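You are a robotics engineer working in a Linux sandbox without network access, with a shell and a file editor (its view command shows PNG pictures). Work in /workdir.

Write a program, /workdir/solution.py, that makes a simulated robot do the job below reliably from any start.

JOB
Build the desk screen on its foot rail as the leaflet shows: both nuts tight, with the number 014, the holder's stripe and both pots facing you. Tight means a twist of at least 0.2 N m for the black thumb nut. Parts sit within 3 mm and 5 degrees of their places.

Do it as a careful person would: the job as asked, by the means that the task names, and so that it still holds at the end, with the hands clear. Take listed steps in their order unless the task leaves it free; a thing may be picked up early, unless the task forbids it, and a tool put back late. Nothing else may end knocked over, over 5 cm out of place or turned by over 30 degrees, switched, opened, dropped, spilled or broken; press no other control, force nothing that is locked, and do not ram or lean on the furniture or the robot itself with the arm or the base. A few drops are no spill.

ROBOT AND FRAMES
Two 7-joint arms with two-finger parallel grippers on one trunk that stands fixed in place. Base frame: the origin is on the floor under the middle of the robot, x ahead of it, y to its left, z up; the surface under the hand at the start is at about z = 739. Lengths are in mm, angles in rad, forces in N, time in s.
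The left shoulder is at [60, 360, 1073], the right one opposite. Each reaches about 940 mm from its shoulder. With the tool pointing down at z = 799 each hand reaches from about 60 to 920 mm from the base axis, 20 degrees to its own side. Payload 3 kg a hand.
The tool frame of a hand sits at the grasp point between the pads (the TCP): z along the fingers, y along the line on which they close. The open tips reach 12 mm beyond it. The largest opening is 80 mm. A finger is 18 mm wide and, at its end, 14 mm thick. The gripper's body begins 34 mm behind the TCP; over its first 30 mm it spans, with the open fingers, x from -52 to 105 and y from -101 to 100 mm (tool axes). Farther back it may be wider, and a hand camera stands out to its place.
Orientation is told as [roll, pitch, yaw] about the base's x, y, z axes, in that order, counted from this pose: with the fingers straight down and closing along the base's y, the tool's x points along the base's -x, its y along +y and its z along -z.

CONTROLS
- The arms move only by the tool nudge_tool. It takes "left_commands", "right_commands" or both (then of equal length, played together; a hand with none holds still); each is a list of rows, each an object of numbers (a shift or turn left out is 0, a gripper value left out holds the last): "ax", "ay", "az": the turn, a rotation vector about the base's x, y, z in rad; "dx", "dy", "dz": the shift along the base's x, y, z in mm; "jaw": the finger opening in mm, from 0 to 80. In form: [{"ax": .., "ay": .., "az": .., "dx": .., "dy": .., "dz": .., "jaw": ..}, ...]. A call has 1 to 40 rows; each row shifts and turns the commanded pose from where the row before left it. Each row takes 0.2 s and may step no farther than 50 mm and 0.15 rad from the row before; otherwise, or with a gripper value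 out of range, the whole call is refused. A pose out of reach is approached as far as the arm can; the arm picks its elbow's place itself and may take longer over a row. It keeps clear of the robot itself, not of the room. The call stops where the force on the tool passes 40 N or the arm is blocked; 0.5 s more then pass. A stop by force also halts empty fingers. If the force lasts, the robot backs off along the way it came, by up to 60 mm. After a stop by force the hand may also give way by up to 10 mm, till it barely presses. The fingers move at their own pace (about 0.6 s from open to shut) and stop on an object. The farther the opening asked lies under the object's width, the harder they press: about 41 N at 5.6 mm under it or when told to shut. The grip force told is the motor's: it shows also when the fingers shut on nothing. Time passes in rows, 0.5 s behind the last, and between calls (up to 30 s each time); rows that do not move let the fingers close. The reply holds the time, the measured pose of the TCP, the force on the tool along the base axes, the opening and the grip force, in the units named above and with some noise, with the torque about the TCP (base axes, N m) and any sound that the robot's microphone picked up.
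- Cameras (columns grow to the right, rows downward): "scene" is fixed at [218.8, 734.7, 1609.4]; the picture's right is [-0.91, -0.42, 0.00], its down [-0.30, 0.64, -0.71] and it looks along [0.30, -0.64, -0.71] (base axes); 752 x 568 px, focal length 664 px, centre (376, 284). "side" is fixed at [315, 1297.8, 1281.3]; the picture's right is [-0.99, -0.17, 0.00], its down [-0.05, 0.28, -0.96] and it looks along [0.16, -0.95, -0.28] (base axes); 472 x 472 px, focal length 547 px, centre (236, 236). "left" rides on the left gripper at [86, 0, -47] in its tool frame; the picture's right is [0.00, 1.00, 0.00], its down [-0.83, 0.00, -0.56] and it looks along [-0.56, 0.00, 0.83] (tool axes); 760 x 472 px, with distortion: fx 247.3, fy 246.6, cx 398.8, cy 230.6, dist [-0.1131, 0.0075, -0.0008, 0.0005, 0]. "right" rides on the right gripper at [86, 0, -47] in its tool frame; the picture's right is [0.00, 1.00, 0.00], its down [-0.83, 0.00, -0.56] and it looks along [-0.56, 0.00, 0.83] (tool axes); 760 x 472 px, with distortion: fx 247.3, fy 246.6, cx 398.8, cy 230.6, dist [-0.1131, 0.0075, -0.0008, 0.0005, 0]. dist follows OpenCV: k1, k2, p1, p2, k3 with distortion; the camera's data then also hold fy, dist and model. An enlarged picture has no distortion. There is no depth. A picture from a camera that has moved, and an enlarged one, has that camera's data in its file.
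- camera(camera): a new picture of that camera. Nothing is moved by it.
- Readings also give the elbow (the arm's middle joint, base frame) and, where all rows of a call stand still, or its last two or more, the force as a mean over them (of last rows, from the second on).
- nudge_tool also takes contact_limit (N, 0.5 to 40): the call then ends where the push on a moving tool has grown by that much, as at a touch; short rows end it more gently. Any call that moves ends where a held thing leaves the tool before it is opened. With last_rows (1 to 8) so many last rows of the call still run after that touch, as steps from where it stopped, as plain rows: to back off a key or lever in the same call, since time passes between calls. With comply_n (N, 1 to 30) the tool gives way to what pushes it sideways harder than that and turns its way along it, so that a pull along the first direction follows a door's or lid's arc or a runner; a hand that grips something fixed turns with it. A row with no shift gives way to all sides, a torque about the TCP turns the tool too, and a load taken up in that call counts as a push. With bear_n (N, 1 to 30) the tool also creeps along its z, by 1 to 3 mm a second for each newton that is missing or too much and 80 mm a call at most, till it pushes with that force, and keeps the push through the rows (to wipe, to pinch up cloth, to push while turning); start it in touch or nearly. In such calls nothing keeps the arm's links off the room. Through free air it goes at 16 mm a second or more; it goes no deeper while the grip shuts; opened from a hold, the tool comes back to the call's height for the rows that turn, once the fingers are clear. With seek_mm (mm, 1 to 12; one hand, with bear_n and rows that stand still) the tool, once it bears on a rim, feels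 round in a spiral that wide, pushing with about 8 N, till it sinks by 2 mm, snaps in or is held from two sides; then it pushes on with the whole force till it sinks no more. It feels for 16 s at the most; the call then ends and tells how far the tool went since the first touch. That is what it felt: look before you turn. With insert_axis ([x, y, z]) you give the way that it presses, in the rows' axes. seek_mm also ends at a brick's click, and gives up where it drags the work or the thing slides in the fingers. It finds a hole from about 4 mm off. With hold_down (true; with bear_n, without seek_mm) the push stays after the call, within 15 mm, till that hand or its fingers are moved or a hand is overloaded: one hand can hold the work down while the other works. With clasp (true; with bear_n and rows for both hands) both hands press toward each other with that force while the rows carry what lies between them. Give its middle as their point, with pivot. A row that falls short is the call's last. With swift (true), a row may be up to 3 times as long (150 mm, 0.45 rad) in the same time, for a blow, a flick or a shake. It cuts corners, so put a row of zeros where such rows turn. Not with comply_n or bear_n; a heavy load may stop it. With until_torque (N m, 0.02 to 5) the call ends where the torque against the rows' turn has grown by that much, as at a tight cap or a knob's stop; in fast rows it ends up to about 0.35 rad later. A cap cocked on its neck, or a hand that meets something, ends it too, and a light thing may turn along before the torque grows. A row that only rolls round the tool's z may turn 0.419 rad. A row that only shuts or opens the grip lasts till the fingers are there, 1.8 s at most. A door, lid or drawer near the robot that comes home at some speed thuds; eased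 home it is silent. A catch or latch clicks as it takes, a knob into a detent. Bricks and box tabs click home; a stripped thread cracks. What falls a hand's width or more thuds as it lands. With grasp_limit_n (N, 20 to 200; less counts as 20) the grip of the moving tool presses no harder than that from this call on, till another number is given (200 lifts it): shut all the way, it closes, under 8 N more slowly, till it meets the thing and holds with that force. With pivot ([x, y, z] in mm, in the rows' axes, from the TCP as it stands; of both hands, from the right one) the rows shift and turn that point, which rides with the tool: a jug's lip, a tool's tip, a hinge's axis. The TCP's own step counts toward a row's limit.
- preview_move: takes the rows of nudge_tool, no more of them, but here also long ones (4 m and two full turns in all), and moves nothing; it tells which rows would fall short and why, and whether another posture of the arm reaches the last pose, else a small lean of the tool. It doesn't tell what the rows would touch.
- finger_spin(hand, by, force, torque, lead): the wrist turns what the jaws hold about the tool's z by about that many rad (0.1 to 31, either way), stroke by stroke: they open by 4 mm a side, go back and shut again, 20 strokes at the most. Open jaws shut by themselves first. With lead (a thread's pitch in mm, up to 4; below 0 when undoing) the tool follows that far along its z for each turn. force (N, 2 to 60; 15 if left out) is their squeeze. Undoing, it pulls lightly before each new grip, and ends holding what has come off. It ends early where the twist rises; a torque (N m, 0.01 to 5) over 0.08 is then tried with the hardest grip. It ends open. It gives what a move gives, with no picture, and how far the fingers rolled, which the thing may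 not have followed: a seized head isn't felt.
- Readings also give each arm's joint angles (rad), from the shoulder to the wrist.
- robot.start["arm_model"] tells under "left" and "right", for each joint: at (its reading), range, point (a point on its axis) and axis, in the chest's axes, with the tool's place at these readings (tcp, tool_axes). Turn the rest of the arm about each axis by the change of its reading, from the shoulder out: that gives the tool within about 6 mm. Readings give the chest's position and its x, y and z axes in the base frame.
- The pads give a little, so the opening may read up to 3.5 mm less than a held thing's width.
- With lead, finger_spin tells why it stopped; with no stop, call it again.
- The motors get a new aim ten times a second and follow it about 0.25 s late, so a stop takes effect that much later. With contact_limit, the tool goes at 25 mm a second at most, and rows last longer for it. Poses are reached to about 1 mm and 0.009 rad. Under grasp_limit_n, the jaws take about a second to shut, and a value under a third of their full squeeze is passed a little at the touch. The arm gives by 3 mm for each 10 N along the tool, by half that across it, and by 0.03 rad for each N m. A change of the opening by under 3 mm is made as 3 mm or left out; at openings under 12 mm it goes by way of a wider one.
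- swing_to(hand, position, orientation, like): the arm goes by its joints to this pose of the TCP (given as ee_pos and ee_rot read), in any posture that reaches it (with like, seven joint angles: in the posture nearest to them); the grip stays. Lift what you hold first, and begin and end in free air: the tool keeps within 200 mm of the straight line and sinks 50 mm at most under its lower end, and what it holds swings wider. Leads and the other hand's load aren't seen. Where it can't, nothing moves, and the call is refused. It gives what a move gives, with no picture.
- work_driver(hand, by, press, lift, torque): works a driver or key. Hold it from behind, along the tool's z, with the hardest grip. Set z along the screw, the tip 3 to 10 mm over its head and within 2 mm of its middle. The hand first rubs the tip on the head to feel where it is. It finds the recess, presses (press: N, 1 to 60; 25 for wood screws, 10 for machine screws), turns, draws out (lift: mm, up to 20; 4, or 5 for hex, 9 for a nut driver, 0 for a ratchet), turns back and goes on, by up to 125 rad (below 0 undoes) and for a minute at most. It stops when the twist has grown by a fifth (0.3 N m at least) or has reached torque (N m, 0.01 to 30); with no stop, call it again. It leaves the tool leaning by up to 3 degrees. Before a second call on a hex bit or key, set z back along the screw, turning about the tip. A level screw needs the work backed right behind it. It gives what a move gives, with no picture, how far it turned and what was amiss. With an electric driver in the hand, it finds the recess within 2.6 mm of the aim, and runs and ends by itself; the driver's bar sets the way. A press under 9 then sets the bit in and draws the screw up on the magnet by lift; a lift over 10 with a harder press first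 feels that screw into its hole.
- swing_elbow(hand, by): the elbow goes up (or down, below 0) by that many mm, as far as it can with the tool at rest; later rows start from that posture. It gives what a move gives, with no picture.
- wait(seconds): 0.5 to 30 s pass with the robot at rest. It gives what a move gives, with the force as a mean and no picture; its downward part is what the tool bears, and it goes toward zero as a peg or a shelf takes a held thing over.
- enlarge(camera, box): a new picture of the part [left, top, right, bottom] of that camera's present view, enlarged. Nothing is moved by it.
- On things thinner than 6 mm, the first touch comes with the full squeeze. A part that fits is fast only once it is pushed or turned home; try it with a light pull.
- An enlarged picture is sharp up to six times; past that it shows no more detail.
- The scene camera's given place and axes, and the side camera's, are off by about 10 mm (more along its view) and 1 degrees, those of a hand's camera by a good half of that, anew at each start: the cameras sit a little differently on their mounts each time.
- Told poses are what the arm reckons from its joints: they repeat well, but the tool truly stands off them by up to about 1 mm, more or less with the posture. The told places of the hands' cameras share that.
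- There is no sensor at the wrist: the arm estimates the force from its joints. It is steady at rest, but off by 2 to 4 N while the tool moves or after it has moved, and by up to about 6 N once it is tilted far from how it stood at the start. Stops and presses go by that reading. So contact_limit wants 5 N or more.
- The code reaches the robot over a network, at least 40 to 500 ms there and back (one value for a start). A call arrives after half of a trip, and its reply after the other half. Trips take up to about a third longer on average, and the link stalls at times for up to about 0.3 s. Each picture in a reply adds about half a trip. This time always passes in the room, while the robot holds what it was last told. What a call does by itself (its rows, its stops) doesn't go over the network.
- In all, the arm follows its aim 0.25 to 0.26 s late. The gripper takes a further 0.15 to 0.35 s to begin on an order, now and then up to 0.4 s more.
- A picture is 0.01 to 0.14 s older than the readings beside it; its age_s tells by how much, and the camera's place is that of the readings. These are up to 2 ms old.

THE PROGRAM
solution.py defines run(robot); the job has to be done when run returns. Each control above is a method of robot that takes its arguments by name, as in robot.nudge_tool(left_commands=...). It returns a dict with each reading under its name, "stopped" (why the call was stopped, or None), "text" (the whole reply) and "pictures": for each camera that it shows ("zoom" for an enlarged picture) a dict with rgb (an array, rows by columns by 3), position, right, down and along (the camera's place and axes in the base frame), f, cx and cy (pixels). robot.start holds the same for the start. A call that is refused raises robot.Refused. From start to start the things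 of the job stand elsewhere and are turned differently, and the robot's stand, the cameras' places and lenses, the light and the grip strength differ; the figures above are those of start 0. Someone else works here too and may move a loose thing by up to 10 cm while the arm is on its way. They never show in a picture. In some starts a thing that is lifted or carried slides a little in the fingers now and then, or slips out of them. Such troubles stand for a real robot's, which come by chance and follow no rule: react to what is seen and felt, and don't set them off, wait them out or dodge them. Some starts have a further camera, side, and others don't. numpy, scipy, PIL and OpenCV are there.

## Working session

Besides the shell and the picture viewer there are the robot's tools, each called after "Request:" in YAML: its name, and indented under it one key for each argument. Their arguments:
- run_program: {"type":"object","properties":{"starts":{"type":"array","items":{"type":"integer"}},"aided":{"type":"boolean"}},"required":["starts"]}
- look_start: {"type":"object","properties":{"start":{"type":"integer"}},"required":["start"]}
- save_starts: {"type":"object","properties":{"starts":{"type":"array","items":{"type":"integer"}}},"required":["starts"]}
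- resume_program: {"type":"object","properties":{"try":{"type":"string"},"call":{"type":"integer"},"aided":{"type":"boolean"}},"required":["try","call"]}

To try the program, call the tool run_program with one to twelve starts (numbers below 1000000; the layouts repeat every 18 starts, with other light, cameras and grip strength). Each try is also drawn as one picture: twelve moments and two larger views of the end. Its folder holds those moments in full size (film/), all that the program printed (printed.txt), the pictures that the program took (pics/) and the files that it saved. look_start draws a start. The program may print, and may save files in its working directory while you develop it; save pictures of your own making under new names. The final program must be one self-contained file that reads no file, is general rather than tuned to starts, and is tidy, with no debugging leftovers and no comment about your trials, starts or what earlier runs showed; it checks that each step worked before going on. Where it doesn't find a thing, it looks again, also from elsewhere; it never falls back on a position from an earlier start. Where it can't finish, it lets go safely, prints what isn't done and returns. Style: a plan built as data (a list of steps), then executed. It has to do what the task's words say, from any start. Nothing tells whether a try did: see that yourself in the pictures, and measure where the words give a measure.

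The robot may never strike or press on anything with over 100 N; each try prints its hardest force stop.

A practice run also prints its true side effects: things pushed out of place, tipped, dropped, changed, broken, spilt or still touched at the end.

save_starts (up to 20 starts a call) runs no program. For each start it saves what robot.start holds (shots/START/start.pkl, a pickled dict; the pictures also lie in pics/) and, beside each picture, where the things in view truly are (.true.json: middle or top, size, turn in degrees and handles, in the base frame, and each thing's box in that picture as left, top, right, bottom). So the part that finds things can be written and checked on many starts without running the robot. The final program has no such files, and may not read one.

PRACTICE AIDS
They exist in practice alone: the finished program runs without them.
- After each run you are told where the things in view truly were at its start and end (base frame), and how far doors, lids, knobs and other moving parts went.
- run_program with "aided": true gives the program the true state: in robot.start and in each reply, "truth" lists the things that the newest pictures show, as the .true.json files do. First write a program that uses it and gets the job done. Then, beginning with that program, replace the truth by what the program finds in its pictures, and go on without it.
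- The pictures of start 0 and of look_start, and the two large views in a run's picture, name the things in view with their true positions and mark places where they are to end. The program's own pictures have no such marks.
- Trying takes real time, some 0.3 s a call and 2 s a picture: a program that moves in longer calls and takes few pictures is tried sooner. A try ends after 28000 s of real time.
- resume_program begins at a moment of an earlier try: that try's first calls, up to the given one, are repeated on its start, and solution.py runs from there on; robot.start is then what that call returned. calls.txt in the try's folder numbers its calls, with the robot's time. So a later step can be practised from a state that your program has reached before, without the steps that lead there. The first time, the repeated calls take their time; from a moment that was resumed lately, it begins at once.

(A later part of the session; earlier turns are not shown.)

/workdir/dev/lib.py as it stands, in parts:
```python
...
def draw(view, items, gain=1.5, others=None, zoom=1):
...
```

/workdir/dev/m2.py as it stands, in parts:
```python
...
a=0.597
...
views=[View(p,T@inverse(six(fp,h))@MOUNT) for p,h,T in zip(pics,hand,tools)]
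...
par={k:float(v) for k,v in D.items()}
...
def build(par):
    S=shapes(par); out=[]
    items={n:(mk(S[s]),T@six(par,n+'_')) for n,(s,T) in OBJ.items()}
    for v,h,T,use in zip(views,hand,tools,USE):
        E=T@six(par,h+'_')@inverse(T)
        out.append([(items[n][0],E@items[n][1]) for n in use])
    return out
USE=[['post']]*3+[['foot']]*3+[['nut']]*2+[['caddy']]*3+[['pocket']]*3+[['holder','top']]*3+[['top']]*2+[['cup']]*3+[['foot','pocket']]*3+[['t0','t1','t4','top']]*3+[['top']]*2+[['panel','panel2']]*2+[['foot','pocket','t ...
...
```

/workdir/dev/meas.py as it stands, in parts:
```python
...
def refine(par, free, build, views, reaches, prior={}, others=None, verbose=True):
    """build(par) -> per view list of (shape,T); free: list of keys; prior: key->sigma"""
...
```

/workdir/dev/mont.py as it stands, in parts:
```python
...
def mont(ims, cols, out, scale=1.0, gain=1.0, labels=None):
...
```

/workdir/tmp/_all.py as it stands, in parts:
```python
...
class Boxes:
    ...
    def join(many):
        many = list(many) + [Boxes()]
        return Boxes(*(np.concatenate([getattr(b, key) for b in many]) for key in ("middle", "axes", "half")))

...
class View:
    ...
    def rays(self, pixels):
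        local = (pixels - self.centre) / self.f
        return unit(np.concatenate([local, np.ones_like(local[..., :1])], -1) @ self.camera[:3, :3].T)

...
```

```bash
cd /workdir; cat dev/lib.py dev/meas.py dev/m1.py dev/m2.py dev/m2a.py dev/base0.py dev/mont.py
```

```text
import glob, json, os, sys, time, pickle
_src=''.join(open(f).read()+'\n\n' for f in sorted(glob.glob('/workdir/dev/src/*.py')))
open('/workdir/tmp/_all.py','w').write(_src)
exec(compile(_src,'/workdir/tmp/_all.py','exec'))
from mont import mont
np.set_printoptions(precision=2,suppress=True,linewidth=170)
def loadpic(f):
    d=json.load(open(f[:-4]+'.json')); d={k:(np.array(v) if isinstance(v,list) else v) for k,v in d.items()}
    d['rgb']=cv2.imread(f)[...,::-1].copy(); return d
def told(d):
    A=np.column_stack([d['right'],d['down'],d['along']]); u,_,vt=np.linalg.svd(A); return pose(d['position'],u@vt)
def draw(view, items, gain=1.5, others=None, zoom=1):
    im=np.clip(view.rgb[...,::-1]*float(gain),0,255).astype(np.uint8).copy()
    if zoom!=1: im=cv2.resize(im,None,fx=zoom,fy=zoom,interpolation=cv2.INTER_CUBIC)
    for k,(shape,T) in enumerate(items):
        p,_,seen=shape.outline(apply(inverse(T),view.eye),shape.edges)
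        P=apply(T,p[seen])
        if others is not None: P=P[~others.hide(view.eye,P)]
        px,d=view.project(P); ok=view.shows(px,d)
        col=[(0,0,255),(255,0,255),(255,255,0),(0,255,0),(255,80,0)][k%5]
        for u,v in (px[ok]+0.5)*zoom-0.5: cv2.circle(im,(int(u*16),int(v*16)),8,col,-1,cv2.LINE_AA,4)
    return im
from lib import *
class Wire(Shape):
    def __init__(s, segs):
        s.edges=np.concatenate([Shape.line(a,b,X,X,0,0.5) for a,b in segs]); s.middle=np.zeros(3)
    def outline(s,eye,edges): return edges[:,:3], np.zeros(len(edges)), np.ones(len(edges),bool)
def refine(par, free, build, views, reaches, prior={}, others=None, verbose=True):
    """build(par) -> per view list of (shape,T); free: list of keys; prior: key->sigma"""
    p0=dict(par); par=dict(par)
    for reach in reaches:
        base=build(par); S=[]
        for vi,(v,items) in enumerate(zip(views,base)):
            for ii,(sh,T) in enumerate(items):
                oth=Boxes.join([o.opaque.at(To) for jj,(o,To) in enumerate(items) if jj!=ii and hasattr(o,'opaque')])
                s=EdgeSearch(sh,T,v,reach,oth)
                if len(s.points): S.append((vi,ii,s))
        def pts(b):
            out=[]
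            for vi,ii,s in S:
                sh,T=b[vi][ii]
                if len(sh.edges)!=len(base[vi][ii][0].edges): return None
                e=sh.edges[s.rows]; eye=apply(inverse(T),views[vi].eye)
                hid=sh.hides if hasattr(sh,'opaque') else None
                if hid: sh.hides=lambda e,p: np.zeros(len(p),bool)
                out.append((apply(T,sh.outline(eye,e)[0])*s.across).sum(1))
                if hid: del sh.hides
            return np.concatenate(out)
        r0=pts(base); J=[]
        for k in free:
            for eps in (1e-4,-1e-4):
                q=dict(par); q[k]+=eps; r=pts(build(q))
                if r is not None: break
            j=(r-r0)/eps; j[np.abs(j)>3000]=0; J.append(j)
        J=np.array(J).T
        f=S[0][2]; 
        class F: pass
        for key in ("blur","pixel","offset","strength"): setattr(F,key,np.concatenate([getattr(s,key) for _,_,s in S]))
        K=np.diag([1/prior.get(k,30)**2 for k in free]); gone=np.array([par[k]-p0[k] for k in free]); ch=np.zeros(len(free))
        for sp in np.geomspace(reach/2,max(0.08,reach/6),12):
            miss,w,m=edge_targets(F,J@ch,sp); N=(J.T*w)@J/8+K
            ch+=np.linalg.solve(N,J.T@(w*miss)/8-K@(gone+ch))
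        for k,c in zip(free,ch): par[k]+=c
        if verbose: print('reach',reach,'match %.2f'%m.mean(),'rms %.3f'%np.sqrt((w*miss**2).sum()/w.sum()),len(m))
    return par, dict(zip(free,np.sqrt(np.diag(np.linalg.inv(N)))))
def six(par,n): return pose([par[n+k] for k in 'xyz'],turn([par[n+k] for k in 'abc']))
from meas import *
F=sorted(glob.glob('/workdir/runs/008_start4/pics/*zoom.png'))[:12]
pics=[loadpic(f) for f in F]
a=0.597
MOUNT=pose([86,0,-47],np.column_stack([[0,1,0],[-np.cos(a),0,-np.sin(a)],[-np.sin(a),0,np.cos(a)]]))
views=[View(p,MOUNT) for p in pics]
V0=dict(A=(8.5,8.2,7.2),B=(8.5,0,7.2),C=(9,8.4,5.85),D=(9,8.4,-8.4),E=(9,7.2,-8.5),F=(-9,8.2,-8.3),G=(-9,0,-8.3),H=(-9,0,-2),I=(9,13,6),J=(9,13.2,-8.4),K=(9,14.6,-8.7),L=(9,24.6,-23.5),M=(9,17.4,-24.5),N=(-9,15.3,-23.4),O=(9,15.9,-24.9),P=(9,12.5,-25),Q=(10.3,11.8,-25.3),R=(10.3,11.8,-31),S=(9.3,24.8,-23.9),T=(9.3,25,-33))
SEG=['AB','CD','EF','FG','GH','IJ','KL','EM','OP','QR','ST']
par={}
for sd in 'mp':
    for k,v in V0.items():
        for c,x in zip('xyz',v): par[sd+k+c]=float(x)
for h in 'lr':
    for c in 'xyzabc': par[h+c]=0.
def segs(par,jaw):
    out=[]
    for sd,sg in (('m',-1),('p',1)):
        P=lambda k: np.array([par[sd+k+'x'],sg*(jaw/2+par[sd+k+'y']),par[sd+k+'z']])
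        out+=[(P(s[0]),P(s[1])) for s in SEG]
    return out
def build(par):
    W={j:Wire(segs(par,j)) for j in (80,50,20)}
    return [[(W[(80,50,20)[i%6//2]],six(par,'lr'[i//6]))] for i in range(12)]
cam=[h+c for h in 'lr' for c in 'xyzabc']; pr={k:(5 if k[1] in 'xyz' else 0.02) for k in cam}
par,sd=refine(par,cam,build,views,[8,5,3,2,1],pr)
print({k:round(par[k],4) for k in cam})
vk=[k for k in par if k not in cam]
pr.update({k:0.6 for k in vk})
for s in 'mp':
    for k in ('Gy','Hy','By'): pr[s+k]=0.15
par,sd=refine(par,cam+vk,build,views,[1.5,1,0.7,0.5,0.4,0.3],pr)
print({k:round(par[k],4) for k in cam})
for k in V0: print(k,[round(par[s+k+c],2) for s in 'mp' for c in 'xyz'])
pickle.dump(par,open('/workdir/tmp/finger0.pkl','wb'))
b=build(par)
mont([draw(views[i],b[i],1.6) for i in (0,1,10,7)],2,'/workdir/tmp/a.png')
from meas import *
F=sorted(glob.glob('/workdir/runs/008_start4/pics/*zoom.png'))[12:]
pics=[loadpic(f) for f in F]
hand=['r']*22+['l']*11
a=0.597
MOUNT=pose([86,0,-47],np.column_stack([[0,1,0],[-np.cos(a),0,-np.sin(a)],[-np.sin(a),0,np.cos(a)]]))
fp=pickle.load(open('/workdir/tmp/finger0.pkl','rb'))
MT={'l':pose([85,0.1,-48.4],MOUNT[:3,:3]),'r':pose([85.6,0.3,-46.6],MOUNT[:3,:3])}
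tools=[told(p)@inverse(MT[h]) for p,h in zip(pics,hand)]
views=[View(p,T@inverse(six(fp,h))@MOUNT) for p,h,T in zip(pics,hand,tools)]
def ring(x,y,z,r): return [(x+r*np.cos(t),y+r*np.sin(t),z) for t in np.linspace(0,2*np.pi,16,endpoint=False)]
D=dict(fL=220,fW=15,fH=15,sp=205,sx=5.5,sy=5.5,sH=45,fr=1,sr=1,tabL=238,tabW=11,tabH=2,
 pX=16,pY=12,pH=222,gX=9,gY=6.6,stR=3,stH=248,pr=1,
 aL=195.5,aT=6,aH=95,ar=1,
 kL=195.5,kT=6,kH=30,kr=1,kx=92,kw=13.5,ky=17,kz0=5,kz1=25,ksw=10.5,ks0=9,ks1=14,
 tL=223.5,tW=13,tH=14,tx=205,thr=3.5,tx2=33,thr2=3.5,
 nR=13.6,nH=16,nr=3,
 hL=66,hW=12,hH=21,hr=1.2,h0=-57,h1=-20,h2=-15,h3=12,h4=17,h5=58,hs=3.5,st0=7,st1=13,stL=56,
 cW=28,cD=21,cH=75,dH=38,cr=4,cr2=0.8,cw=2.5,kW=10,kY=31,kY0=28,cT=75,cT0=71,cB=55,dT=38,dT0=34,dB=18,
 w0=18,w1=13,w4=20,iH=52,iT=3,ir=0.6)
from functools import lru_cache
def shapes(d):
    class d_: pass
    o=d_(); o.__dict__.update(d); d=o
    def pot(H,T,T0,B,col):
        return dict(blocks=[((-d.cW,-d.cD,0),(d.cW,d.cD,H),(d.cr2,d.cr2,d.cr),col),((-d.kW,d.cD,T0),(d.kW,d.kY,T),0,col),((-d.kW,d.kY0,B),(d.kW,d.kY,T0),0,col)],
          cuts=[((-d.cW+d.cw,-d.cD+d.cw,3),(d.cW-d.cw,d.cD-d.cw,H))])
    return dict(
     foot=dict(blocks=[((-d.fL,-d.fW,0),(d.fL,d.fW,d.fH),d.fr,GREY)]+[((s*d.sp-d.sx,-d.sy,d.fH),(s*d.sp+d.sx,d.sy,d.sH),d.sr,BLACK) for s in (-1,1)]+[((s*d.fL,-d.tabW,0),(s*d.tabL,d.tabW,d.tabH),0,GREY) for s in (-1,1)]),
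     post=dict(blocks=[((-d.pX,-d.pY,0),(d.pX,d.pY,d.pH),d.pr,GREY)],cuts=[((s*d.gX,-d.gY,0),(s*d.pX,d.gY,d.pH)) for s in (-1,1)],rods=[(0,0,d.pH,d.stH,d.stR,GREY)]),
     panel=dict(blocks=[((-d.aL,-d.aT,0),(d.aL,d.aT,d.aH),d.ar,WOOD)]),
     pocket=dict(blocks=[((-d.kL,-d.kT,0),(d.kL,d.kT,d.kH),d.kr,GREY)]+[((s*d.kx-d.kw,-d.ky,d.kz0),(s*d.kx+d.kw,-d.kT,d.kz1),0.5,BLACK) for s in (-1,1)],cuts=[((s*d.kx-d.ksw,-d.ks1,d.kz0+2),(s*d.kx+d.ksw,-d.ks0,d.kz1)) for s in (-1,1)]),
     top=dict(blocks=[((-d.tL,-d.tW,0),(d.tL,d.tW,d.tH),0,GREY)],marks=[(ring(s*x,0,d.tH,r),Z,BLACK) for s in (-1,1) for x,r in ((d.tx,d.thr),(d.tx2,d.thr2))]),
     nut=dict(blocks=[],rods=[(0,0,0,d.nH,d.nR,BLACK)],marks=[(ring(0,0,d.nH,d.nr),Z,BLACK)]),
     holder=dict(blocks=[((-d.hL,-d.hW,0),(d.hL,d.hW,d.hH),d.hr,BLUE)],cuts=[((x0,-d.hs,6),(x1,d.hs,d.hH)) for x0,x1 in ((d.h0,d.h1),(d.h2,d.h3),(d.h4,d.h5))],marks=[([(-d.stL,-d.hW,d.st0),(d.stL,-d.hW,d.st0),(d.stL,-d.hW,d.st1),(-d.stL,-d.hW,d.st1)],-Y,WHITE)]),
     cup=pot(d.cH,d.cT,d.cT0,d.cB,GREEN),caddy=pot(d.dH,d.dT,d.dT0,d.dB,ORANGE),
     **{n:dict(blocks=[((-w,-d.iT,0),(w,d.iT,d.iH),d.ir,BLUE)]) for n,w in (('t0',d.w0),('t1',d.w1),('t4',d.w4))})
_c={}
def mk(spec):
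    k=repr(spec)
    if k not in _c: _c[k]=Shape(**spec)
    return _c[k]
zt=746
def at(x,y,z,yaw,dy=0): return pose([x,y,z],turn([0,0,np.radians(yaw)]))@pose([0,dy,0])
OBJ=dict(foot=('foot',at(577,-43,zt,-96)),post=('post',at(587,-538,zt,-87)),post2=('post',at(442,-432,zt,161)),panel=('panel',at(600,225,754,-10)),panel2=('panel',at(612,294,754,-10)),pocket=('pocket',at(515,-35,zt,-107,5.5)),top=('top',at(397,-99,zt,-97)),
 nut=('nut',at(735,-252,zt,0)),holder=('holder',at(325,-150,757,-99)),cup=('cup',at(316,-464,zt,-46,-5)),caddy=('caddy',at(785,-410,zt,-131,-5)),t0=('t0',at(357,83,750,-104)),t1=('t1',at(342,25,750,-104)),t4=('t4',at(372,147,750,-104)))
par={k:float(v) for k,v in D.items()}
for n in list(OBJ)+['l','r']:
    for c in 'xyzabc': par[n+'_'+c]=0.
def build(par):
    S=shapes(par); out=[]
    items={n:(mk(S[s]),T@six(par,n+'_')) for n,(s,T) in OBJ.items()}
    for v,h,T,use in zip(views,hand,tools,USE):
        E=T@six(par,h+'_')@inverse(T)
        out.append([(items[n][0],E@items[n][1]) for n in use])
    return out
USE=[['post']]*3+[['foot']]*3+[['nut']]*2+[['caddy']]*3+[['pocket']]*3+[['holder','top']]*3+[['top']]*2+[['cup']]*3+[['foot','pocket']]*3+[['t0','t1','t4','top']]*3+[['top']]*2+[['panel','panel2']]*2+[['foot','pocket','top']]
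hand=['r']*22+['l']*11
if __name__=='__main__':
    print(len(views),len(USE))
from m2 import *
b=build(par)
mont([draw(v,i,1.6) for v,i in zip(views,b)],6,'/workdir/tmp/a.png',0.4,labels=range(40))
import numpy as np, cv2, time, pickle
from scipy.spatial.transform import Rotation as Rot
R0 = np.diag([-1., 1., -1.])
def rot(rpy): return Rot.from_euler('xyz', rpy).as_matrix() @ R0
def rpy_of(R): return Rot.from_matrix(R @ R0).as_euler('xyz')
class B:
    def __init__(s, robot):
        s.r = robot; s.last = robot.start
        s.p = {h: np.array(robot.start[h+'_ee_pos']) for h in ('left','right')}
        s.R = {h: rot(robot.start[h+'_ee_rot']) for h in ('left','right')}
    def meas(s, h): return np.array(s.last[h+'_ee_pos']), rot(s.last[h+'_ee_rot'])
    def go(s, h, p=None, rpy=None, R=None, jaw=None, step=45, hold=0, **kw):
        p0, Ra = s.p[h], s.R[h]
        p = p0 if p is None else np.array(p, float)
        R = rot(rpy) if rpy is not None else (Ra if R is None else R)
        w = Rot.from_matrix(R @ Ra.T).as_rotvec(); d = p - p0
        n = max(1, int(np.ceil(max(np.linalg.norm(d)/step, np.linalg.norm(w)/0.14))))
        row = dict(zip(('dx','dy','dz','ax','ay','az'), map(float, np.r_[d, w]/n)))
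        if jaw is not None: row['jaw'] = jaw
        rows = [row]*n + [{'dx':0.}]*hold
        for i in range(0, len(rows), 40):
            s.last = s.r.nudge_tool(**{h+'_commands': rows[i:i+40]}, **kw)
            if s.last['stopped']: break
        if s.last['stopped']:
            print('STOP', s.last['stopped']); s.p[h], s.R[h] = s.meas(h)
        else: s.p[h], s.R[h] = p, R
        return s.last
    def zoom_at(s, h, P, size):
        """enlarged picture round base point P, size mm wide"""
        p, R = s.meas(h)
        C = p + R @ np.array([86, 0, -47.])
        ax = np.array([[0,1,0],[-0.8253,0,-0.5646],[-0.5646,0,0.8253]]) @ R.T
        q = ax @ (np.array(P,float) - C)
        x, y = q[0]/q[2], q[1]/q[2]; r2 = x*x+y*y; k = 1-0.1131*r2+0.0075*r2*r2
        u, v = 398.8+247.3*x*k, 230.6+246.6*y*k
        w = size/np.linalg.norm(q)*247/2; hh = w*472/760
        box = [int(max(0,u-w)), int(max(0,v-hh)), int(min(760,u+w)), int(min(472,v+hh))]
        return s.r.enlarge(camera=h, box=box)
    def view(s, h, P, dist, yaw, size, pitch=0., off=0.3, **kw):
        """camera dist mm from P; P seen `off` rad from the optical axis toward the tool's z"""
        R = rot([0, pitch, yaw])
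        a = 0.6 - off
        d = R @ np.array([-np.sin(a), 0, np.cos(a)])
        C = np.array(P, float) - dist*d
        s.go(h, C - R @ np.array([86,0,-47.]), R=R, **kw)
        return s.zoom_at(h, P, size)
import cv2, numpy as np, sys
def mont(ims, cols, out, scale=1.0, gain=1.0, labels=None):
    ims=[cv2.imread(i) if isinstance(i,str) else i for i in ims]
    ims=[cv2.cvtColor(i,cv2.COLOR_GRAY2BGR) if i.ndim==2 else i for i in ims]
    ims=[cv2.resize(i,None,fx=scale,fy=scale,interpolation=cv2.INTER_AREA if scale<1 else cv2.INTER_CUBIC) for i in ims]
    h=max(i.shape[0] for i in ims); w=max(i.shape[1] for i in ims)
    rows=(len(ims)+cols-1)//cols
    M=np.zeros((rows*h,cols*w,3),np.uint8)
    for k,i in enumerate(ims):
        y,x=k//cols*h,k%cols*w
        M[y:y+i.shape[0],x:x+i.shape[1]]=np.clip(i.astype(np.float32)*gain,0,255)
        if labels: cv2.putText(M,str(labels[k]),(x+4,y+16),0,0.5,(0,255,255),1)
    cv2.imwrite(out,M)
if __name__=='__main__':
    import os
    mont(sys.argv[5:],int(sys.argv[2]),sys.argv[1],float(sys.argv[3]),float(sys.argv[4]),[os.path.basename(f)[:-4] for f in sys.argv[5:]])
```

View /workdir/start0/pics/000_scene.png

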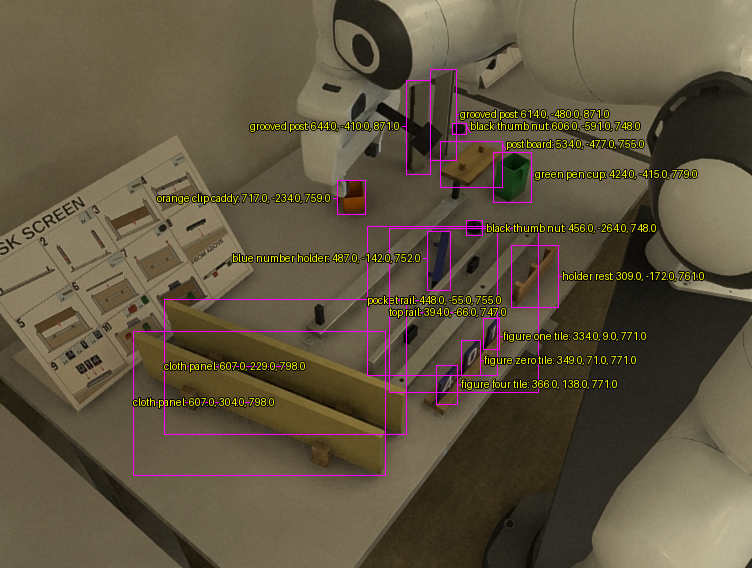

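```bash
cd /workdir; cat dev/survey_collect.py; cat solution.py | tail -50; ls runs/008_start4/pics | head -80; cat shots/4/pics/*scene*.true.json | head -60
```

```text
import numpy as np, cv2, time, pickle
from scipy.spatial.transform import Rotation as Rot
R0 = np.diag([-1., 1., -1.])
def rot(rpy): return Rot.from_euler('xyz', rpy).as_matrix() @ R0
def rpy_of(R): return Rot.from_matrix(R @ R0).as_euler('xyz')
class B:
    def __init__(s, robot):
        s.r = robot; s.last = robot.start
        s.p = {h: np.array(robot.start[h+'_ee_pos']) for h in ('left','right')}
        s.R = {h: rot(robot.start[h+'_ee_rot']) for h in ('left','right')}
    def meas(s, h): return np.array(s.last[h+'_ee_pos']), rot(s.last[h+'_ee_rot'])
    def go(s, h, p=None, rpy=None, R=None, jaw=None, step=45, hold=0, **kw):
        p0, Ra = s.p[h], s.R[h]
        p = p0 if p is None else np.array(p, float)
        R = rot(rpy) if rpy is not None else (Ra if R is None else R)
        w = Rot.from_matrix(R @ Ra.T).as_rotvec(); d = p - p0
        n = max(1, int(np.ceil(max(np.linalg.norm(d)/step, np.linalg.norm(w)/0.14))))
        row = dict(zip(('dx','dy','dz','ax','ay','az'), map(float, np.r_[d, w]/n)))
        if jaw is not None: row['jaw'] = jaw
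        rows = [row]*n + [{'dx':0.}]*hold
        for i in range(0, len(rows), 40):
            s.last = s.r.nudge_tool(**{h+'_commands': rows[i:i+40]}, **kw)
            if s.last['stopped']: break
        if s.last['stopped']:
            print('STOP', s.last['stopped']); s.p[h], s.R[h] = s.meas(h)
        else: s.p[h], s.R[h] = p, R
        return s.last
    def zoom_at(s, h, P, size):
        """enlarged picture round base point P, size mm wide"""
        p, R = s.meas(h)
        C = p + R @ np.array([86, 0, -47.])
        ax = np.array([[0,1,0],[-0.8253,0,-0.5646],[-0.5646,0,0.8253]]) @ R.T
        q = ax @ (np.array(P,float) - C)
        x, y = q[0]/q[2], q[1]/q[2]; r2 = x*x+y*y; k = 1-0.1131*r2+0.0075*r2*r2
        u, v = 398.8+247.3*x*k, 230.6+246.6*y*k
        w = size/np.linalg.norm(q)*247/2; hh = w*472/760
        box = [int(max(0,u-w)), int(max(0,v-hh)), int(min(760,u+w)), int(min(472,v+hh))]
        return s.r.enlarge(camera=h, box=box)
    def view(s, h, P, dist, yaw, size, pitch=0., off=0.3, **kw):
        """camera dist mm from P; P seen `off` rad from the optical axis toward the tool's z"""
        R = rot([0, pitch, yaw])
        a = 0.6 - off
        d = R @ np.array([-np.sin(a), 0, np.cos(a)])
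        C = np.array(P, float) - dist*d
        s.go(h, C - R @ np.array([86,0,-47.]), R=R, **kw)
        return s.zoom_at(h, P, size)
def both(b, L, Rr):
    rows={}
    tg={'left':L,'right':Rr}; n=1; D={}
    for h,(x,y,z,yaw) in tg.items():
        p=np.array([x,y,z],float); R=rot([0,0,yaw])
        w=Rot.from_matrix(R@b.R[h].T).as_rotvec(); d=p-b.p[h]; D[h]=np.r_[d,w]
        n=max(n,int(np.ceil(max(np.linalg.norm(d)/48,np.linalg.norm(w)/0.145)))); b.p[h],b.R[h]=p,R
    b.last=b.r.nudge_tool(**{h+'_commands':[dict(zip(('dx','dy','dz','ax','ay','az'),map(float,D[h]/n)))]*n for h in D})
    if b.last['stopped']: print(b.last['stopped'])
    for h in D:
        e=np.linalg.norm(b.meas(h)[0]-b.p[h])
        if e>3: print('short',h,e)
def run(robot):
    b=B(robot); z=1160; q=np.pi/2
    both(b,(*b.p['left'][:2],z,0),(*b.p['right'][:2],z,0))
    for i,(L,Rr) in enumerate([((400,60,z,0),(400,-480,z,0)),((400,270,z,0),(400,-270,z,0)),((400,480,z,0),(400,-60,z,0)),
                 ((600,500,z,-q),(600,-30,z,q)),((620,260,z,-q),(620,-260,z,q)),((600,30,z,-q),(600,-500,z,q))]):
        both(b,L,Rr)
        for h in ('left','right'):
            robot.enlarge(camera=h,box=[200,40,600,290])
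        if i==1:
            for h in ('left','right'):
                robot.enlarge(camera=h,box=[140,290,360,427]);robot.enlarge(camera=h,box=[437,290,657,427])
        p, R = s.meas(h)
        C = p + R @ np.array([86, 0, -47.])
        ax = np.array([[0,1,0],[-0.8253,0,-0.5646],[-0.5646,0,0.8253]]) @ R.T
        q = ax @ (np.array(P,float) - C)
        x, y = q[0]/q[2], q[1]/q[2]; r2 = x*x+y*y; k = 1-0.1131*r2+0.0075*r2*r2
        u, v = 398.8+247.3*x*k, 230.6+246.6*y*k
        w = size/np.linalg.norm(q)*247/2; hh = w*472/760
        box = [int(max(0,u-w)), int(max(0,v-hh)), int(min(760,u+w)), int(min(472,v+hh))]
        return s.r.enlarge(camera=h, box=box)
    def view(s, h, P, dist, yaw, size, pitch=0., off=0.3, **kw):
        """camera dist mm from P; P seen `off` rad from the optical axis toward the tool's z"""
        R = rot([0, pitch, yaw])
        a = 0.6 - off
        d = R @ np.array([-np.sin(a), 0, np.cos(a)])
        C = np.array(P, float) - dist*d
        s.go(h, C - R @ np.array([86,0,-47.]), R=R, **kw)
        return s.zoom_at(h, P, size)
def run(robot):
    b = B(robot)
    b.go('right',[450,-400,1200])
    b.go('left',[420,560,1000],[0,0.5,0])
    for h in ('left','right'):
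        if h=='right': b.go('right',[600,-250,1150],[0,0.5,0])
        for jaw,box1,box2 in ((80,[140,290,360,427],[437,290,657,427]),(50,[200,290,420,427],[380,290,600,427]),(20,[230,290,450,427],[350,290,570,427])):
            b.go(h,jaw=jaw,hold=5); print(h,b.last[h+'_gripper_width'])
            robot.enlarge(camera=h,box=box1);robot.enlarge(camera=h,box=box2)
        b.go(h,jaw=80,hold=3)
    def V(h,P,size,L,dist=230):
        for yaw,off,pitch in L:
            b.view(h,P,dist,yaw,size,pitch=pitch,off=off)
    b.go('right',[600,-250,1150],[0,0,0])
    V('right',[587,-538,970],110,[(0,0.1,0),(1.3,0.0,0),(0.0,0.6,0.2)],200)
    b.go('right',b.p['right']*[1,1,0]+[0,0,1150]); b.go('right',[620,-250,1100],[0,0,0])
    V('right',[555,-245,770],130,[(0,0.1,0),(0,0.6,0.1),(-1.3,0.1,0)])
    V('right',[735,-252,755],90,[(-1.0,0.1,0),(0,0.3,0)],200)
    V('right',[785,-410,765],130,[(0,0.3,0),(-0.7,0.0,0),(-0.7,0.6,0)])
    b.go('right',[620,-250,1100],[0,0,0])
    V('right',[480,-125,765],110,[(0,0.0,0),(0,0.6,0.0),(-1.3,0.1,0)])
    V('right',[325,-150,765],200,[(0,0.6,0),(0,0.0,0),(-1.4,0.2,0)])
    V('right',[375,-290,760],110,[(-1.0,0.2,0),(0,0.5,0)])
    b.go('right',b.p['right']*[1,1,0]+[0,0,1150]); b.go('right',[316,-464,1150],[0,0,0])
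    V('right',[316,-464,790],170,[(-0.8,0.0,0),(-0.8,0.6,0),(-1.8,0.2,0)],330)
    b.go('right',[450,-400,1200],[0,0,0])
    b.go('left',[450,200,1100],[0,0,0])
    V('left',[600,160,770],130,[(0,0.1,0),(0,0.6,0.1),(1.0,0.1,0)],260)
    V('left',[357,83,776],240,[(0,0.0,0),(0,0.6,0),(-1.5,0.2,0)],250)
    V('left',[420,100,760],110,[(-1.5,0.2,0),(0,0.5,0)])
    b.go('left',[450,200,1100],[0,0,0])
    V('left',[410,290,810],220,[(0,0.1,0),(-1.5,0.1,0)],270)
    V('left',[520,0,750],650,[(0,0.5,0)],400)
000_left.json
000_left.png
000_right.json
000_right.png
000_scene.json
000_scene.png
000_side.json
000_side.png
005_zoom.json
005_zoom.png
006_zoom.json
006_zoom.png
008_zoom.json
008_zoom.png
009_zoom.json
009_zoom.png
012_zoom.json
012_zoom.png
013_zoom.json
013_zoom.png
018_zoom.json
018_zoom.png
019_zoom.json
019_zoom.png
022_zoom.json
022_zoom.png
023_zoom.json
023_zoom.png
025_zoom.json
025_zoom.png
026_zoom.json
026_zoom.png
031_zoom.json
031_zoom.png
034_zoom.json
034_zoom.png
036_zoom.json
036_zoom.png
041_zoom.json
041_zoom.png
043_zoom.json
043_zoom.png
046_zoom.json
046_zoom.png
048_zoom.json
048_zoom.png
050_zoom.json
050_zoom.png
053_zoom.json
053_zoom.png
055_zoom.json
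055_zoom.png
058_zoom.json
058_zoom.png
062_zoom.json
062_zoom.png
064_zoom.json
064_zoom.png
067_zoom.json
067_zoom.png
069_zoom.json
069_zoom.png
072_zoom.json
072_zoom.png
074_zoom.json
074_zoom.png
077_zoom.json
077_zoom.png
079_zoom.json
079_zoom.png
084_zoom.json
084_zoom.png
087_zoom.json
087_zoom.png
089_zoom.json
089_zoom.png
094_zoom.json
094_zoom.png
097_zoom.json
097_zoom.png
{"time_s": 0.0, "things": [{"name": "grooved post", "centre": [442.0, -432.0, 870.0], "size": [32.0, 24.0, 248.0], "yaw": 161.0, "tilt": 0, "foot_top_z": [746.0, 994.0], "box": [495, 160, 524, 264]}, {"name": "grooved post", "centre": [587.0, -538.0, 870.0], "size": [32.0, 24.0, 248.0], "yaw": -87.0, "tilt": 0, "foot_top_z": [746.0, 994.0], "box": [453, 136, 472, 232]}, {"name": "cloth panel", "centre": [612.0, 294.0, 802.0], "size": [391.0, 12.0, 95.0], "yaw": -10.0, "tilt": 0, "foot_top_z": [754.0, 849.0], "box": [175, 351, 379, 511]}, {"name": "cloth panel", "centre": [600.0, 225.0, 802.0], "size": [391.0, 12.0, 95.0], "yaw": -10.0, "tilt": 0, "foot_top_z": [754.0, 849.0], "box": [208, 330, 408, 477]}, {"name": "pocket rail", "centre": [515.0, -35.0, 761.0], "size": [391.0, 23.0, 30.0], "yaw": -107.0, "tilt": 0, "foot_top_z": [746.0, 776.0], "box": [334, 291, 471, 395]}, {"name": "green pen cup", "centre": [316.0, -464.0, 783.0], "size": [56.0, 52.0, 75.0], "yaw": -46.0, "tilt": 0, "foot_top_z": [746.0, 821.0], "box": [548, 230, 582, 272]}, {"name": "orange clip caddy", "centre": [785.0, -410.0, 765.0], "size": [56.0, 52.0, 38.0], "yaw": -131.0, "tilt": 0, "foot_top_z": [746.0, 784.0], "box": [356, 218, 382, 242]}, {"name": "top rail", "centre": [397.0, -99.0, 753.0], "size": [447.0, 26.0, 14.0], "yaw": -97.0, "tilt": 0, "foot_top_z": [746.0, 760.0], "box": [419, 284, 530, 418]}, {"name":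 "blue number holder", "centre": [325.0, -150.0, 764.0], "size": [132.0, 24.0, 27.0], "yaw": -99.0, "tilt": 0, "foot_top_z": [751.0, 778.0], "box": [507, 308, 545, 353]}, {"name": "figure zero tile", "centre": [357.0, 83.0, 776.0], "size": [36.0, 6.0, 52.0], "yaw": -104.0, "tilt": 0, "foot_top_z": [750.0, 802.0], "box": [466, 380, 483, 416]}, {"name": "figure one tile", "centre": [342.0, 25.0, 776.0], "size": [26.0, 6.0, 52.0], "yaw": -104.0, "tilt": 0, "foot_top_z": [750.0, 802.0], "box": [487, 364, 500, 395]}, {"name": "figure four tile", "centre": [372.0, 147.0, 776.0], "size": [40.0, 6.0, 52.0], "yaw": -104.0, "tilt": 0, "foot_top_z": [750.0, 802.0], "box": [444, 402, 463, 440]}, {"name": "black thumb nut", "centre": [678.0, -340.0, 754.0], "size": [28.0, 28.0, 16.0], "yaw": -63.0, "tilt": 0, "foot_top_z": [746.0, 762.0], "box": [390, 249, 403, 259]}, {"name": "black thumb nut", "centre": [735.0, -252.0, 754.0], "size": [28.0, 28.0, 16.0], "yaw": -68.0, "tilt": 0, "foot_top_z": [746.0, 762.0], "box": [352, 260, 365, 271]}, {"name": "post board", "centre": [591.0, -439.0, 761.0], "size": [140.0, 70.0, 30.0], "yaw": -97.0, "tilt": 0, "foot_top_z": [746.0, 776.0], "box": [419, 228, 470, 262]}, {"name": "tile stand", "centre": [357.0, 83.0, 753.0], "size": [190.0, 36.0, 15.0], "yaw": -104.0, "tilt": 0, "foot_top_z": [746.0, 761.0], "box": [432, 375, 511, 451]}]}
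```

```bash
cd /workdir/dev; sed -i "s/at(577,-43,zt,-96)/at(585,-70,zt,-96)/; s/kx=92/kx=100/; s/tx2=33/tx2=37/" m2.py
cat > m2a.py <<'E'
from m2 import *
import sys
if os.path.exists('/workdir/tmp/m2.pkl'): par.update(pickle.load(open('/workdir/tmp/m2.pkl','rb')))
b=build(par)
idx=[int(a) for a in sys.argv[3:]]
mont([draw(views[i],b[i],1.6) for i in idx],int(sys.argv[1]),'/workdir/tmp/a.png',float(sys.argv[2]),labels=idx)
E
python3 m2a.py 3 0.66 3 4 5 23 24 25 11 12 13
```

```text
(no output)
```

View /workdir/tmp/a.png

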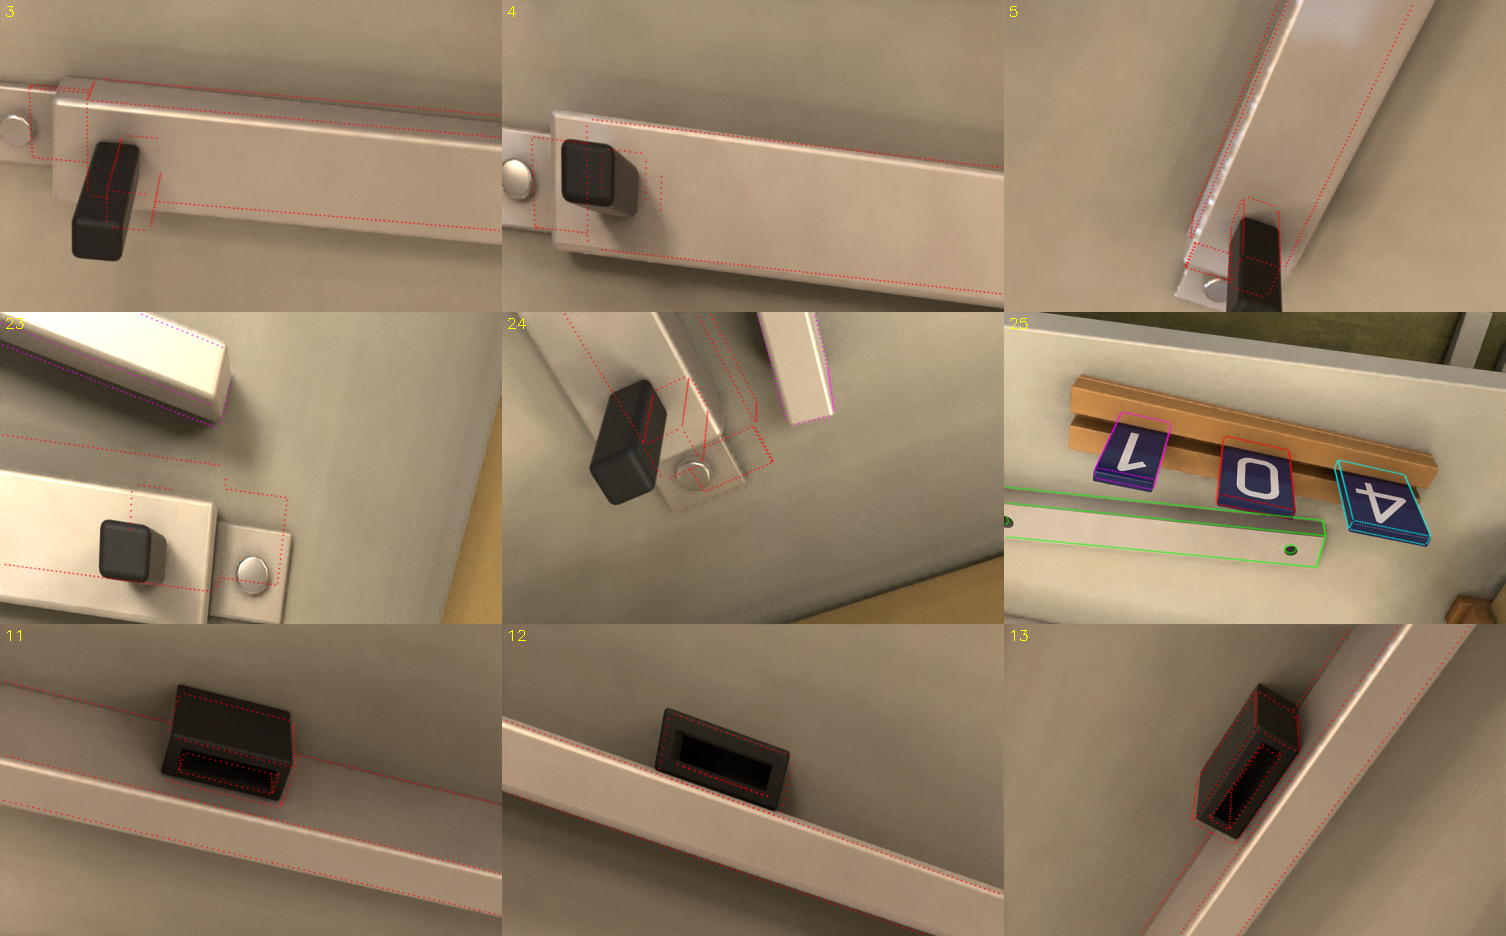

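```bash
cd /workdir/dev; cat > t.py <<'E'
from m2 import *
def tri(L):
    A=np.zeros((3,3));b=np.zeros(3)
    for i,px in L:
        d=views[i].rays(np.array(px,float)); M=np.eye(3)-np.outer(d,d); A+=M;b+=M@views[i].eye
    return np.linalg.solve(A,b)
a=tri([(4,(130,262)),(3,(147,364))]); b=tri([(23,(188,362)),(24,(179,239))])
print(a,b,(a+b)/2,np.linalg.norm(a-b),np.degrees(np.arctan2(*(a-b)[1::-1])))
E
python3 t.py
```

```text
[ 563.89 -279.87  803.58] [615.11 127.34 800.28] [589.5  -76.26 801.93] 410.435212939919 -97.16985519085044
```

```bash
cd /workdir/dev; sed -i "s/at(585,-70,zt,-96)/at(589.5,-76.3,zt,-97.17)/; s/sH=45/sH=55/; s/fL=220,fW=15,fH=15/fL=221,fW=17,fH=20/;s/tabL=238,tabW=11/tabL=246,tabW=14/;s/kx=100/kx=99/" m2.py; python3 m2a.py 3 0.66 3 4 5 22 23 24
```

```text
(no output)
```

View /workdir/tmp/a.png

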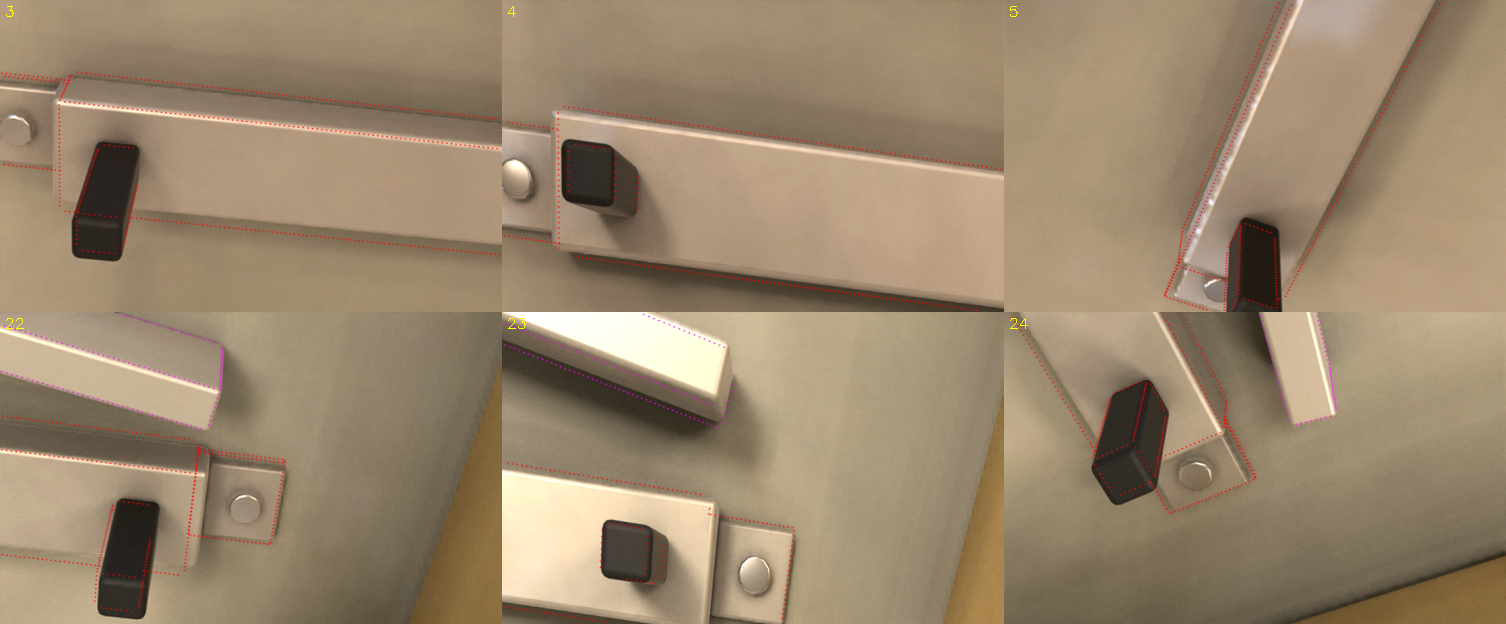

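```bash
cd /workdir/dev; sed -i "s/fL=221,fW=17,fH=20/fL=223,fW=16,fH=20/;s/sx=5.5,sy=5.5/sx=5.8,sy=6.8/;s/sr=1,/sr=1.5,/;s/tabW=14/tabW=13/" m2.py
cat > m2b.py <<'E'
from m2 import *
if os.path.exists('/workdir/tmp/m2.pkl') and 'new' not in sys.argv: par.update(pickle.load(open('/workdir/tmp/m2.pkl','rb')))
used=sorted({n for u in USE for n in u})
pk=[n+'_'+c for n in used+['l','r'] for c in 'xyzabc']
pr={}
for k in pk:
    n,c=k.rsplit('_',1)
    if n in 'lr': pr[k]=1.0 if c in 'xyz' else 0.01
    elif c in 'xy': pr[k]=2
    elif c=='z': pr[k]=0.7
    elif c=='c': pr[k]=0.03
    else: pr[k]=0.002 if n[:2] not in ('t0','t1','t4','pa','ho') else 0.02
t=time.time()
par,sd=refine(par,pk,build,views,[3,2],pr); print(time.time()-t)
dk=[k for k in D]
pr.update({k:1.0 for k in dk})
for k in ('fr','sr','pr','ar','kr','hr','cr2','ir'): pr[k]=0.2
for k in ('pH','stH','aH','cH','dH','nH','iH','hH','kH','tH'): pr[k]=0.4
par,sd=refine(par,pk+dk,build,views,[2,1.2,0.8,0.6],pr); print(time.time()-t)
pickle.dump(par,open('/workdir/tmp/m2.pkl','wb'))
print(' '.join('%s=%.2f(%.2f)'%(k,par[k],sd[k]) for k in dk))
for n in used+['l','r']: print(n,np.array([par[n+'_'+c] for c in 'xyz']),np.array([par[n+'_'+c] for c in 'abc'])*1000)
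E
python3 m2b.py new
```

```text
reach 3 match 0.77 rms 0.261 16098
reach 2 match 0.70 rms 0.204 15996
2.6311886310577393
reach 2 match 0.76 rms 0.165 15962
reach 1.2 match 0.69 rms 0.137 15966
reach 0.8 match 0.66 rms 0.119 15797
reach 0.6 match 0.64 rms 0.108 15287
16.406015396118164
fL=223.71(0.05) fW=16.15(0.03) fH=15.41(0.21) sp=205.56(0.04) sx=5.87(0.04) sy=5.79(0.06) sH=56.15(0.21) fr=1.66(0.15) sr=1.55(0.16) tabL=245.50(0.08) tabW=11.81(0.04) tabH=2.38(0.16) pX=16.02(0.04) pY=12.01(0.06) pH=221.93(0.28) gX=9.15(0.05) gY=6.38(0.04) stR=2.78(0.04) stH=247.94(0.28) pr=0.94(0.17) aL=195.49(0.82) aT=6.08(0.05) aH=94.79(0.23) ar=0.99(0.16) kL=195.65(0.24) kT=6.01(0.03) kH=30.03(0.21) kr=1.16(0.15) kx=100.13(0.24) kw=13.36(0.06) ky=17.14(0.06) kz0=1.50(0.24) kz1=22.20(0.18) ksw=10.43(0.09) ks0=9.04(0.07) ks1=13.94(0.09) tL=223.45(0.04) tW=13.12(0.01) tH=13.89(0.07) tx=205.37(0.07) thr=3.92(0.05) tx2=38.10(0.16) thr2=2.77(0.13) nR=13.48(0.04) nH=16.12(0.27) nr=3.35(0.07) hL=65.96(0.07) hW=11.81(0.03) hH=20.84(0.20) hr=1.29(0.14) h0=-58.47(0.15) h1=-21.74(0.14) h2=-14.56(0.15) h3=12.27(0.14) h4=16.60(0.29) h5=57.69(0.15) hs=3.41(0.03) st0=5.60(0.22) st1=14.54(0.23) stL=55.52(0.19) cW=28.04(0.03) cD=21.97(0.03) cH=74.52(0.17) dH=37.90(0.16) cr=4.75(0.25) cr2=0.99(0.13) cw=2.73(0.03) kW=9.92(0.04) kY=29.99(0.06) kY0=27.13(0.15) cT=74.55(0.26) cT0=71.04(0.42) cB=55.13(0.62) dT=38.04(0.21) dT0=33.94(0.86) dB=17.97(0.96) w0=17.68(0.07) w1=12.75(0.07) w4=19.75(0.11) iH=51.72(0.25) iT=2.98(0.04) ir=0.76(0.15)
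caddy [-0.05  0.98  0.18] [-2.85 -2.8  -0.48]
cup [0.01 1.   0.88] [-0.84 -0.05 -1.44]
foot [-0.62  0.95 -0.17] [ 3.53 -0.17  1.74]
holder [-0.45 -0.29  0.32] [-18.29  -0.99   6.8 ]
nut [-0.15 -0.02 -0.13] [0.08 0.46 0.  ]
panel [ 0.16 -0.41 -0.3 ] [-0.64 -1.19 -1.36]
panel2 [ 0.62 -0.2  -0.83] [ 1.45 -0.52 -1.47]
pocket [-0.15  0.84 -0.46] [-0.88  0.56  3.15]
post [-0.2   0.49 -0.39] [-0.23  1.13 -7.28]
t0 [-0.04 -0.21  0.22] [-0.91 -0.08  1.43]
t1 [0.7  0.57 0.22] [-0.31 -6.51  4.5 ]
t4 [1.04 0.37 0.12] [-4.57 -7.66  5.88]
top [ 0.1  -0.04  0.34] [ 2.35 -1.55 -4.74]
l [-0.2   0.05 -2.74] [-0.98  6.7  -2.29]
r [-0.24 -0.43 -2.59] [-1.8  11.34 -0.32]
```

```bash
cd /workdir; ls runs/007_start3/pics/*zoom.png | head -20 | tr '\n' ' '; python3 - <<'E'
import glob,sys
sys.path.insert(0,'dev')
from mont import mont
F=sorted(glob.glob('runs/007_start3/pics/*zoom.png'))
F=F[:4]+F[8:]
mont(F,4,'tmp/a.png',0.5,1.3,range(12))
E
python3 - <<'E'
import json,glob
for n in (2,3,4,0):
    T={}
    for f in glob.glob(f'/workdir/shots/{n}/pics/*.true.json'):
        for t in json.load(open(f))['things']: T[t['name']]=t['size']
    print(n,T)
E
```

```text
runs/007_start3/pics/003_zoom.png runs/007_start3/pics/004_zoom.png runs/007_start3/pics/007_zoom.png runs/007_start3/pics/008_zoom.png runs/007_start3/pics/009_zoom.png runs/007_start3/pics/010_zoom.png runs/007_start3/pics/011_zoom.png runs/007_start3/pics/012_zoom.png runs/007_start3/pics/014_zoom.png runs/007_start3/pics/015_zoom.png runs/007_start3/pics/018_zoom.png runs/007_start3/pics/019_zoom.png runs/007_start3/pics/021_zoom.png runs/007_start3/pics/022_zoom.png runs/007_start3/pics/025_zoom.png runs/007_start3/pics/026_zoom.png 2 {'grooved post': [30.0, 22.0, 229.0], 'cloth panel': [361.0, 11.0, 88.0], 'pocket rail': [361.0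, 21.0, 28.0], 'green pen cup': [52.0, 48.0, 69.0], 'orange clip caddy': [52.0, 48.0, 35.0], 'top rail': [412.0, 24.0, 13.0], 'blue number holder': [122.0, 22.0, 25.0], 'figure zero tile': [33.0, 6.0, 48.0], 'figure one tile': [24.0, 6.0, 48.0], 'figure four tile': [37.0, 6.0, 48.0], 'black thumb nut': [26.0, 26.0, 15.0], 'tile stand': [176.0, 33.0, 14.0], 'post board': [129.0, 65.0, 28.0]}
3 {'grooved post': [35.0, 26.0, 267.0], 'cloth panel': [421.0, 13.0, 102.0], 'pocket rail': [421.0, 25.0, 32.0], 'green pen cup': [60.0, 56.0, 81.0], 'orange clip caddy': [60.0, 56.0, 41.0], 'top rail': [481.0, 28.0, 15.0], 'blue number holder': [142.0, 26.0, 29.0], 'figure zero tile': [39.0, 6.0, 56.0], 'figure one tile': [28.0, 6.0, 56.0], 'figure four tile': [43.0, 6.0, 56.0], 'black thumb nut': [30.0, 30.0, 17.0], 'tile stand': [205.0, 39.0, 16.0], 'holder rest': [151.0, 43.0, 17.0]}
4 {'grooved post': [32.0, 24.0, 248.0], 'cloth panel': [391.0, 12.0, 95.0], 'pocket rail': [391.0, 23.0, 30.0], 'green pen cup': [56.0, 52.0, 75.0], 'orange clip caddy': [56.0, 52.0, 38.0], 'top rail': [447.0, 26.0, 14.0], 'blue number holder': [132.0, 24.0, 27.0], 'figure zero tile': [36.0, 6.0, 52.0], 'figure one tile': [26.0, 6.0, 52.0], 'figure four tile': [40.0, 6.0, 52.0], 'black thumb nut': [28.0, 28.0, 16.0], 'post board': [140.0, 70.0, 30.0], 'tile stand': [190.0, 36.0, 15.0]}
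0 {'grooved post': [34.0, 25.0, 263.0], 'cloth panel': [414.0, 13.0, 101.0], 'pocket rail': [414.0, 24.0, 32.0], 'green pen cup': [59.0, 55.0, 80.0], 'orange clip caddy': [59.0, 55.0, 40.0], 'top rail': [473.0, 28.0, 15.0], 'blue number holder': [140.0, 25.0, 29.0], 'figure zero tile': [38.0, 6.0, 55.0], 'figure one tile': [28.0, 6.0, 55.0], 'figure four tile': [42.0, 6.0, 55.0], 'black thumb nut': [30.0, 30.0, 17.0], 'post board': [148.0, 74.0, 32.0], 'holder rest': [148.0, 42.0, 17.0]}
```

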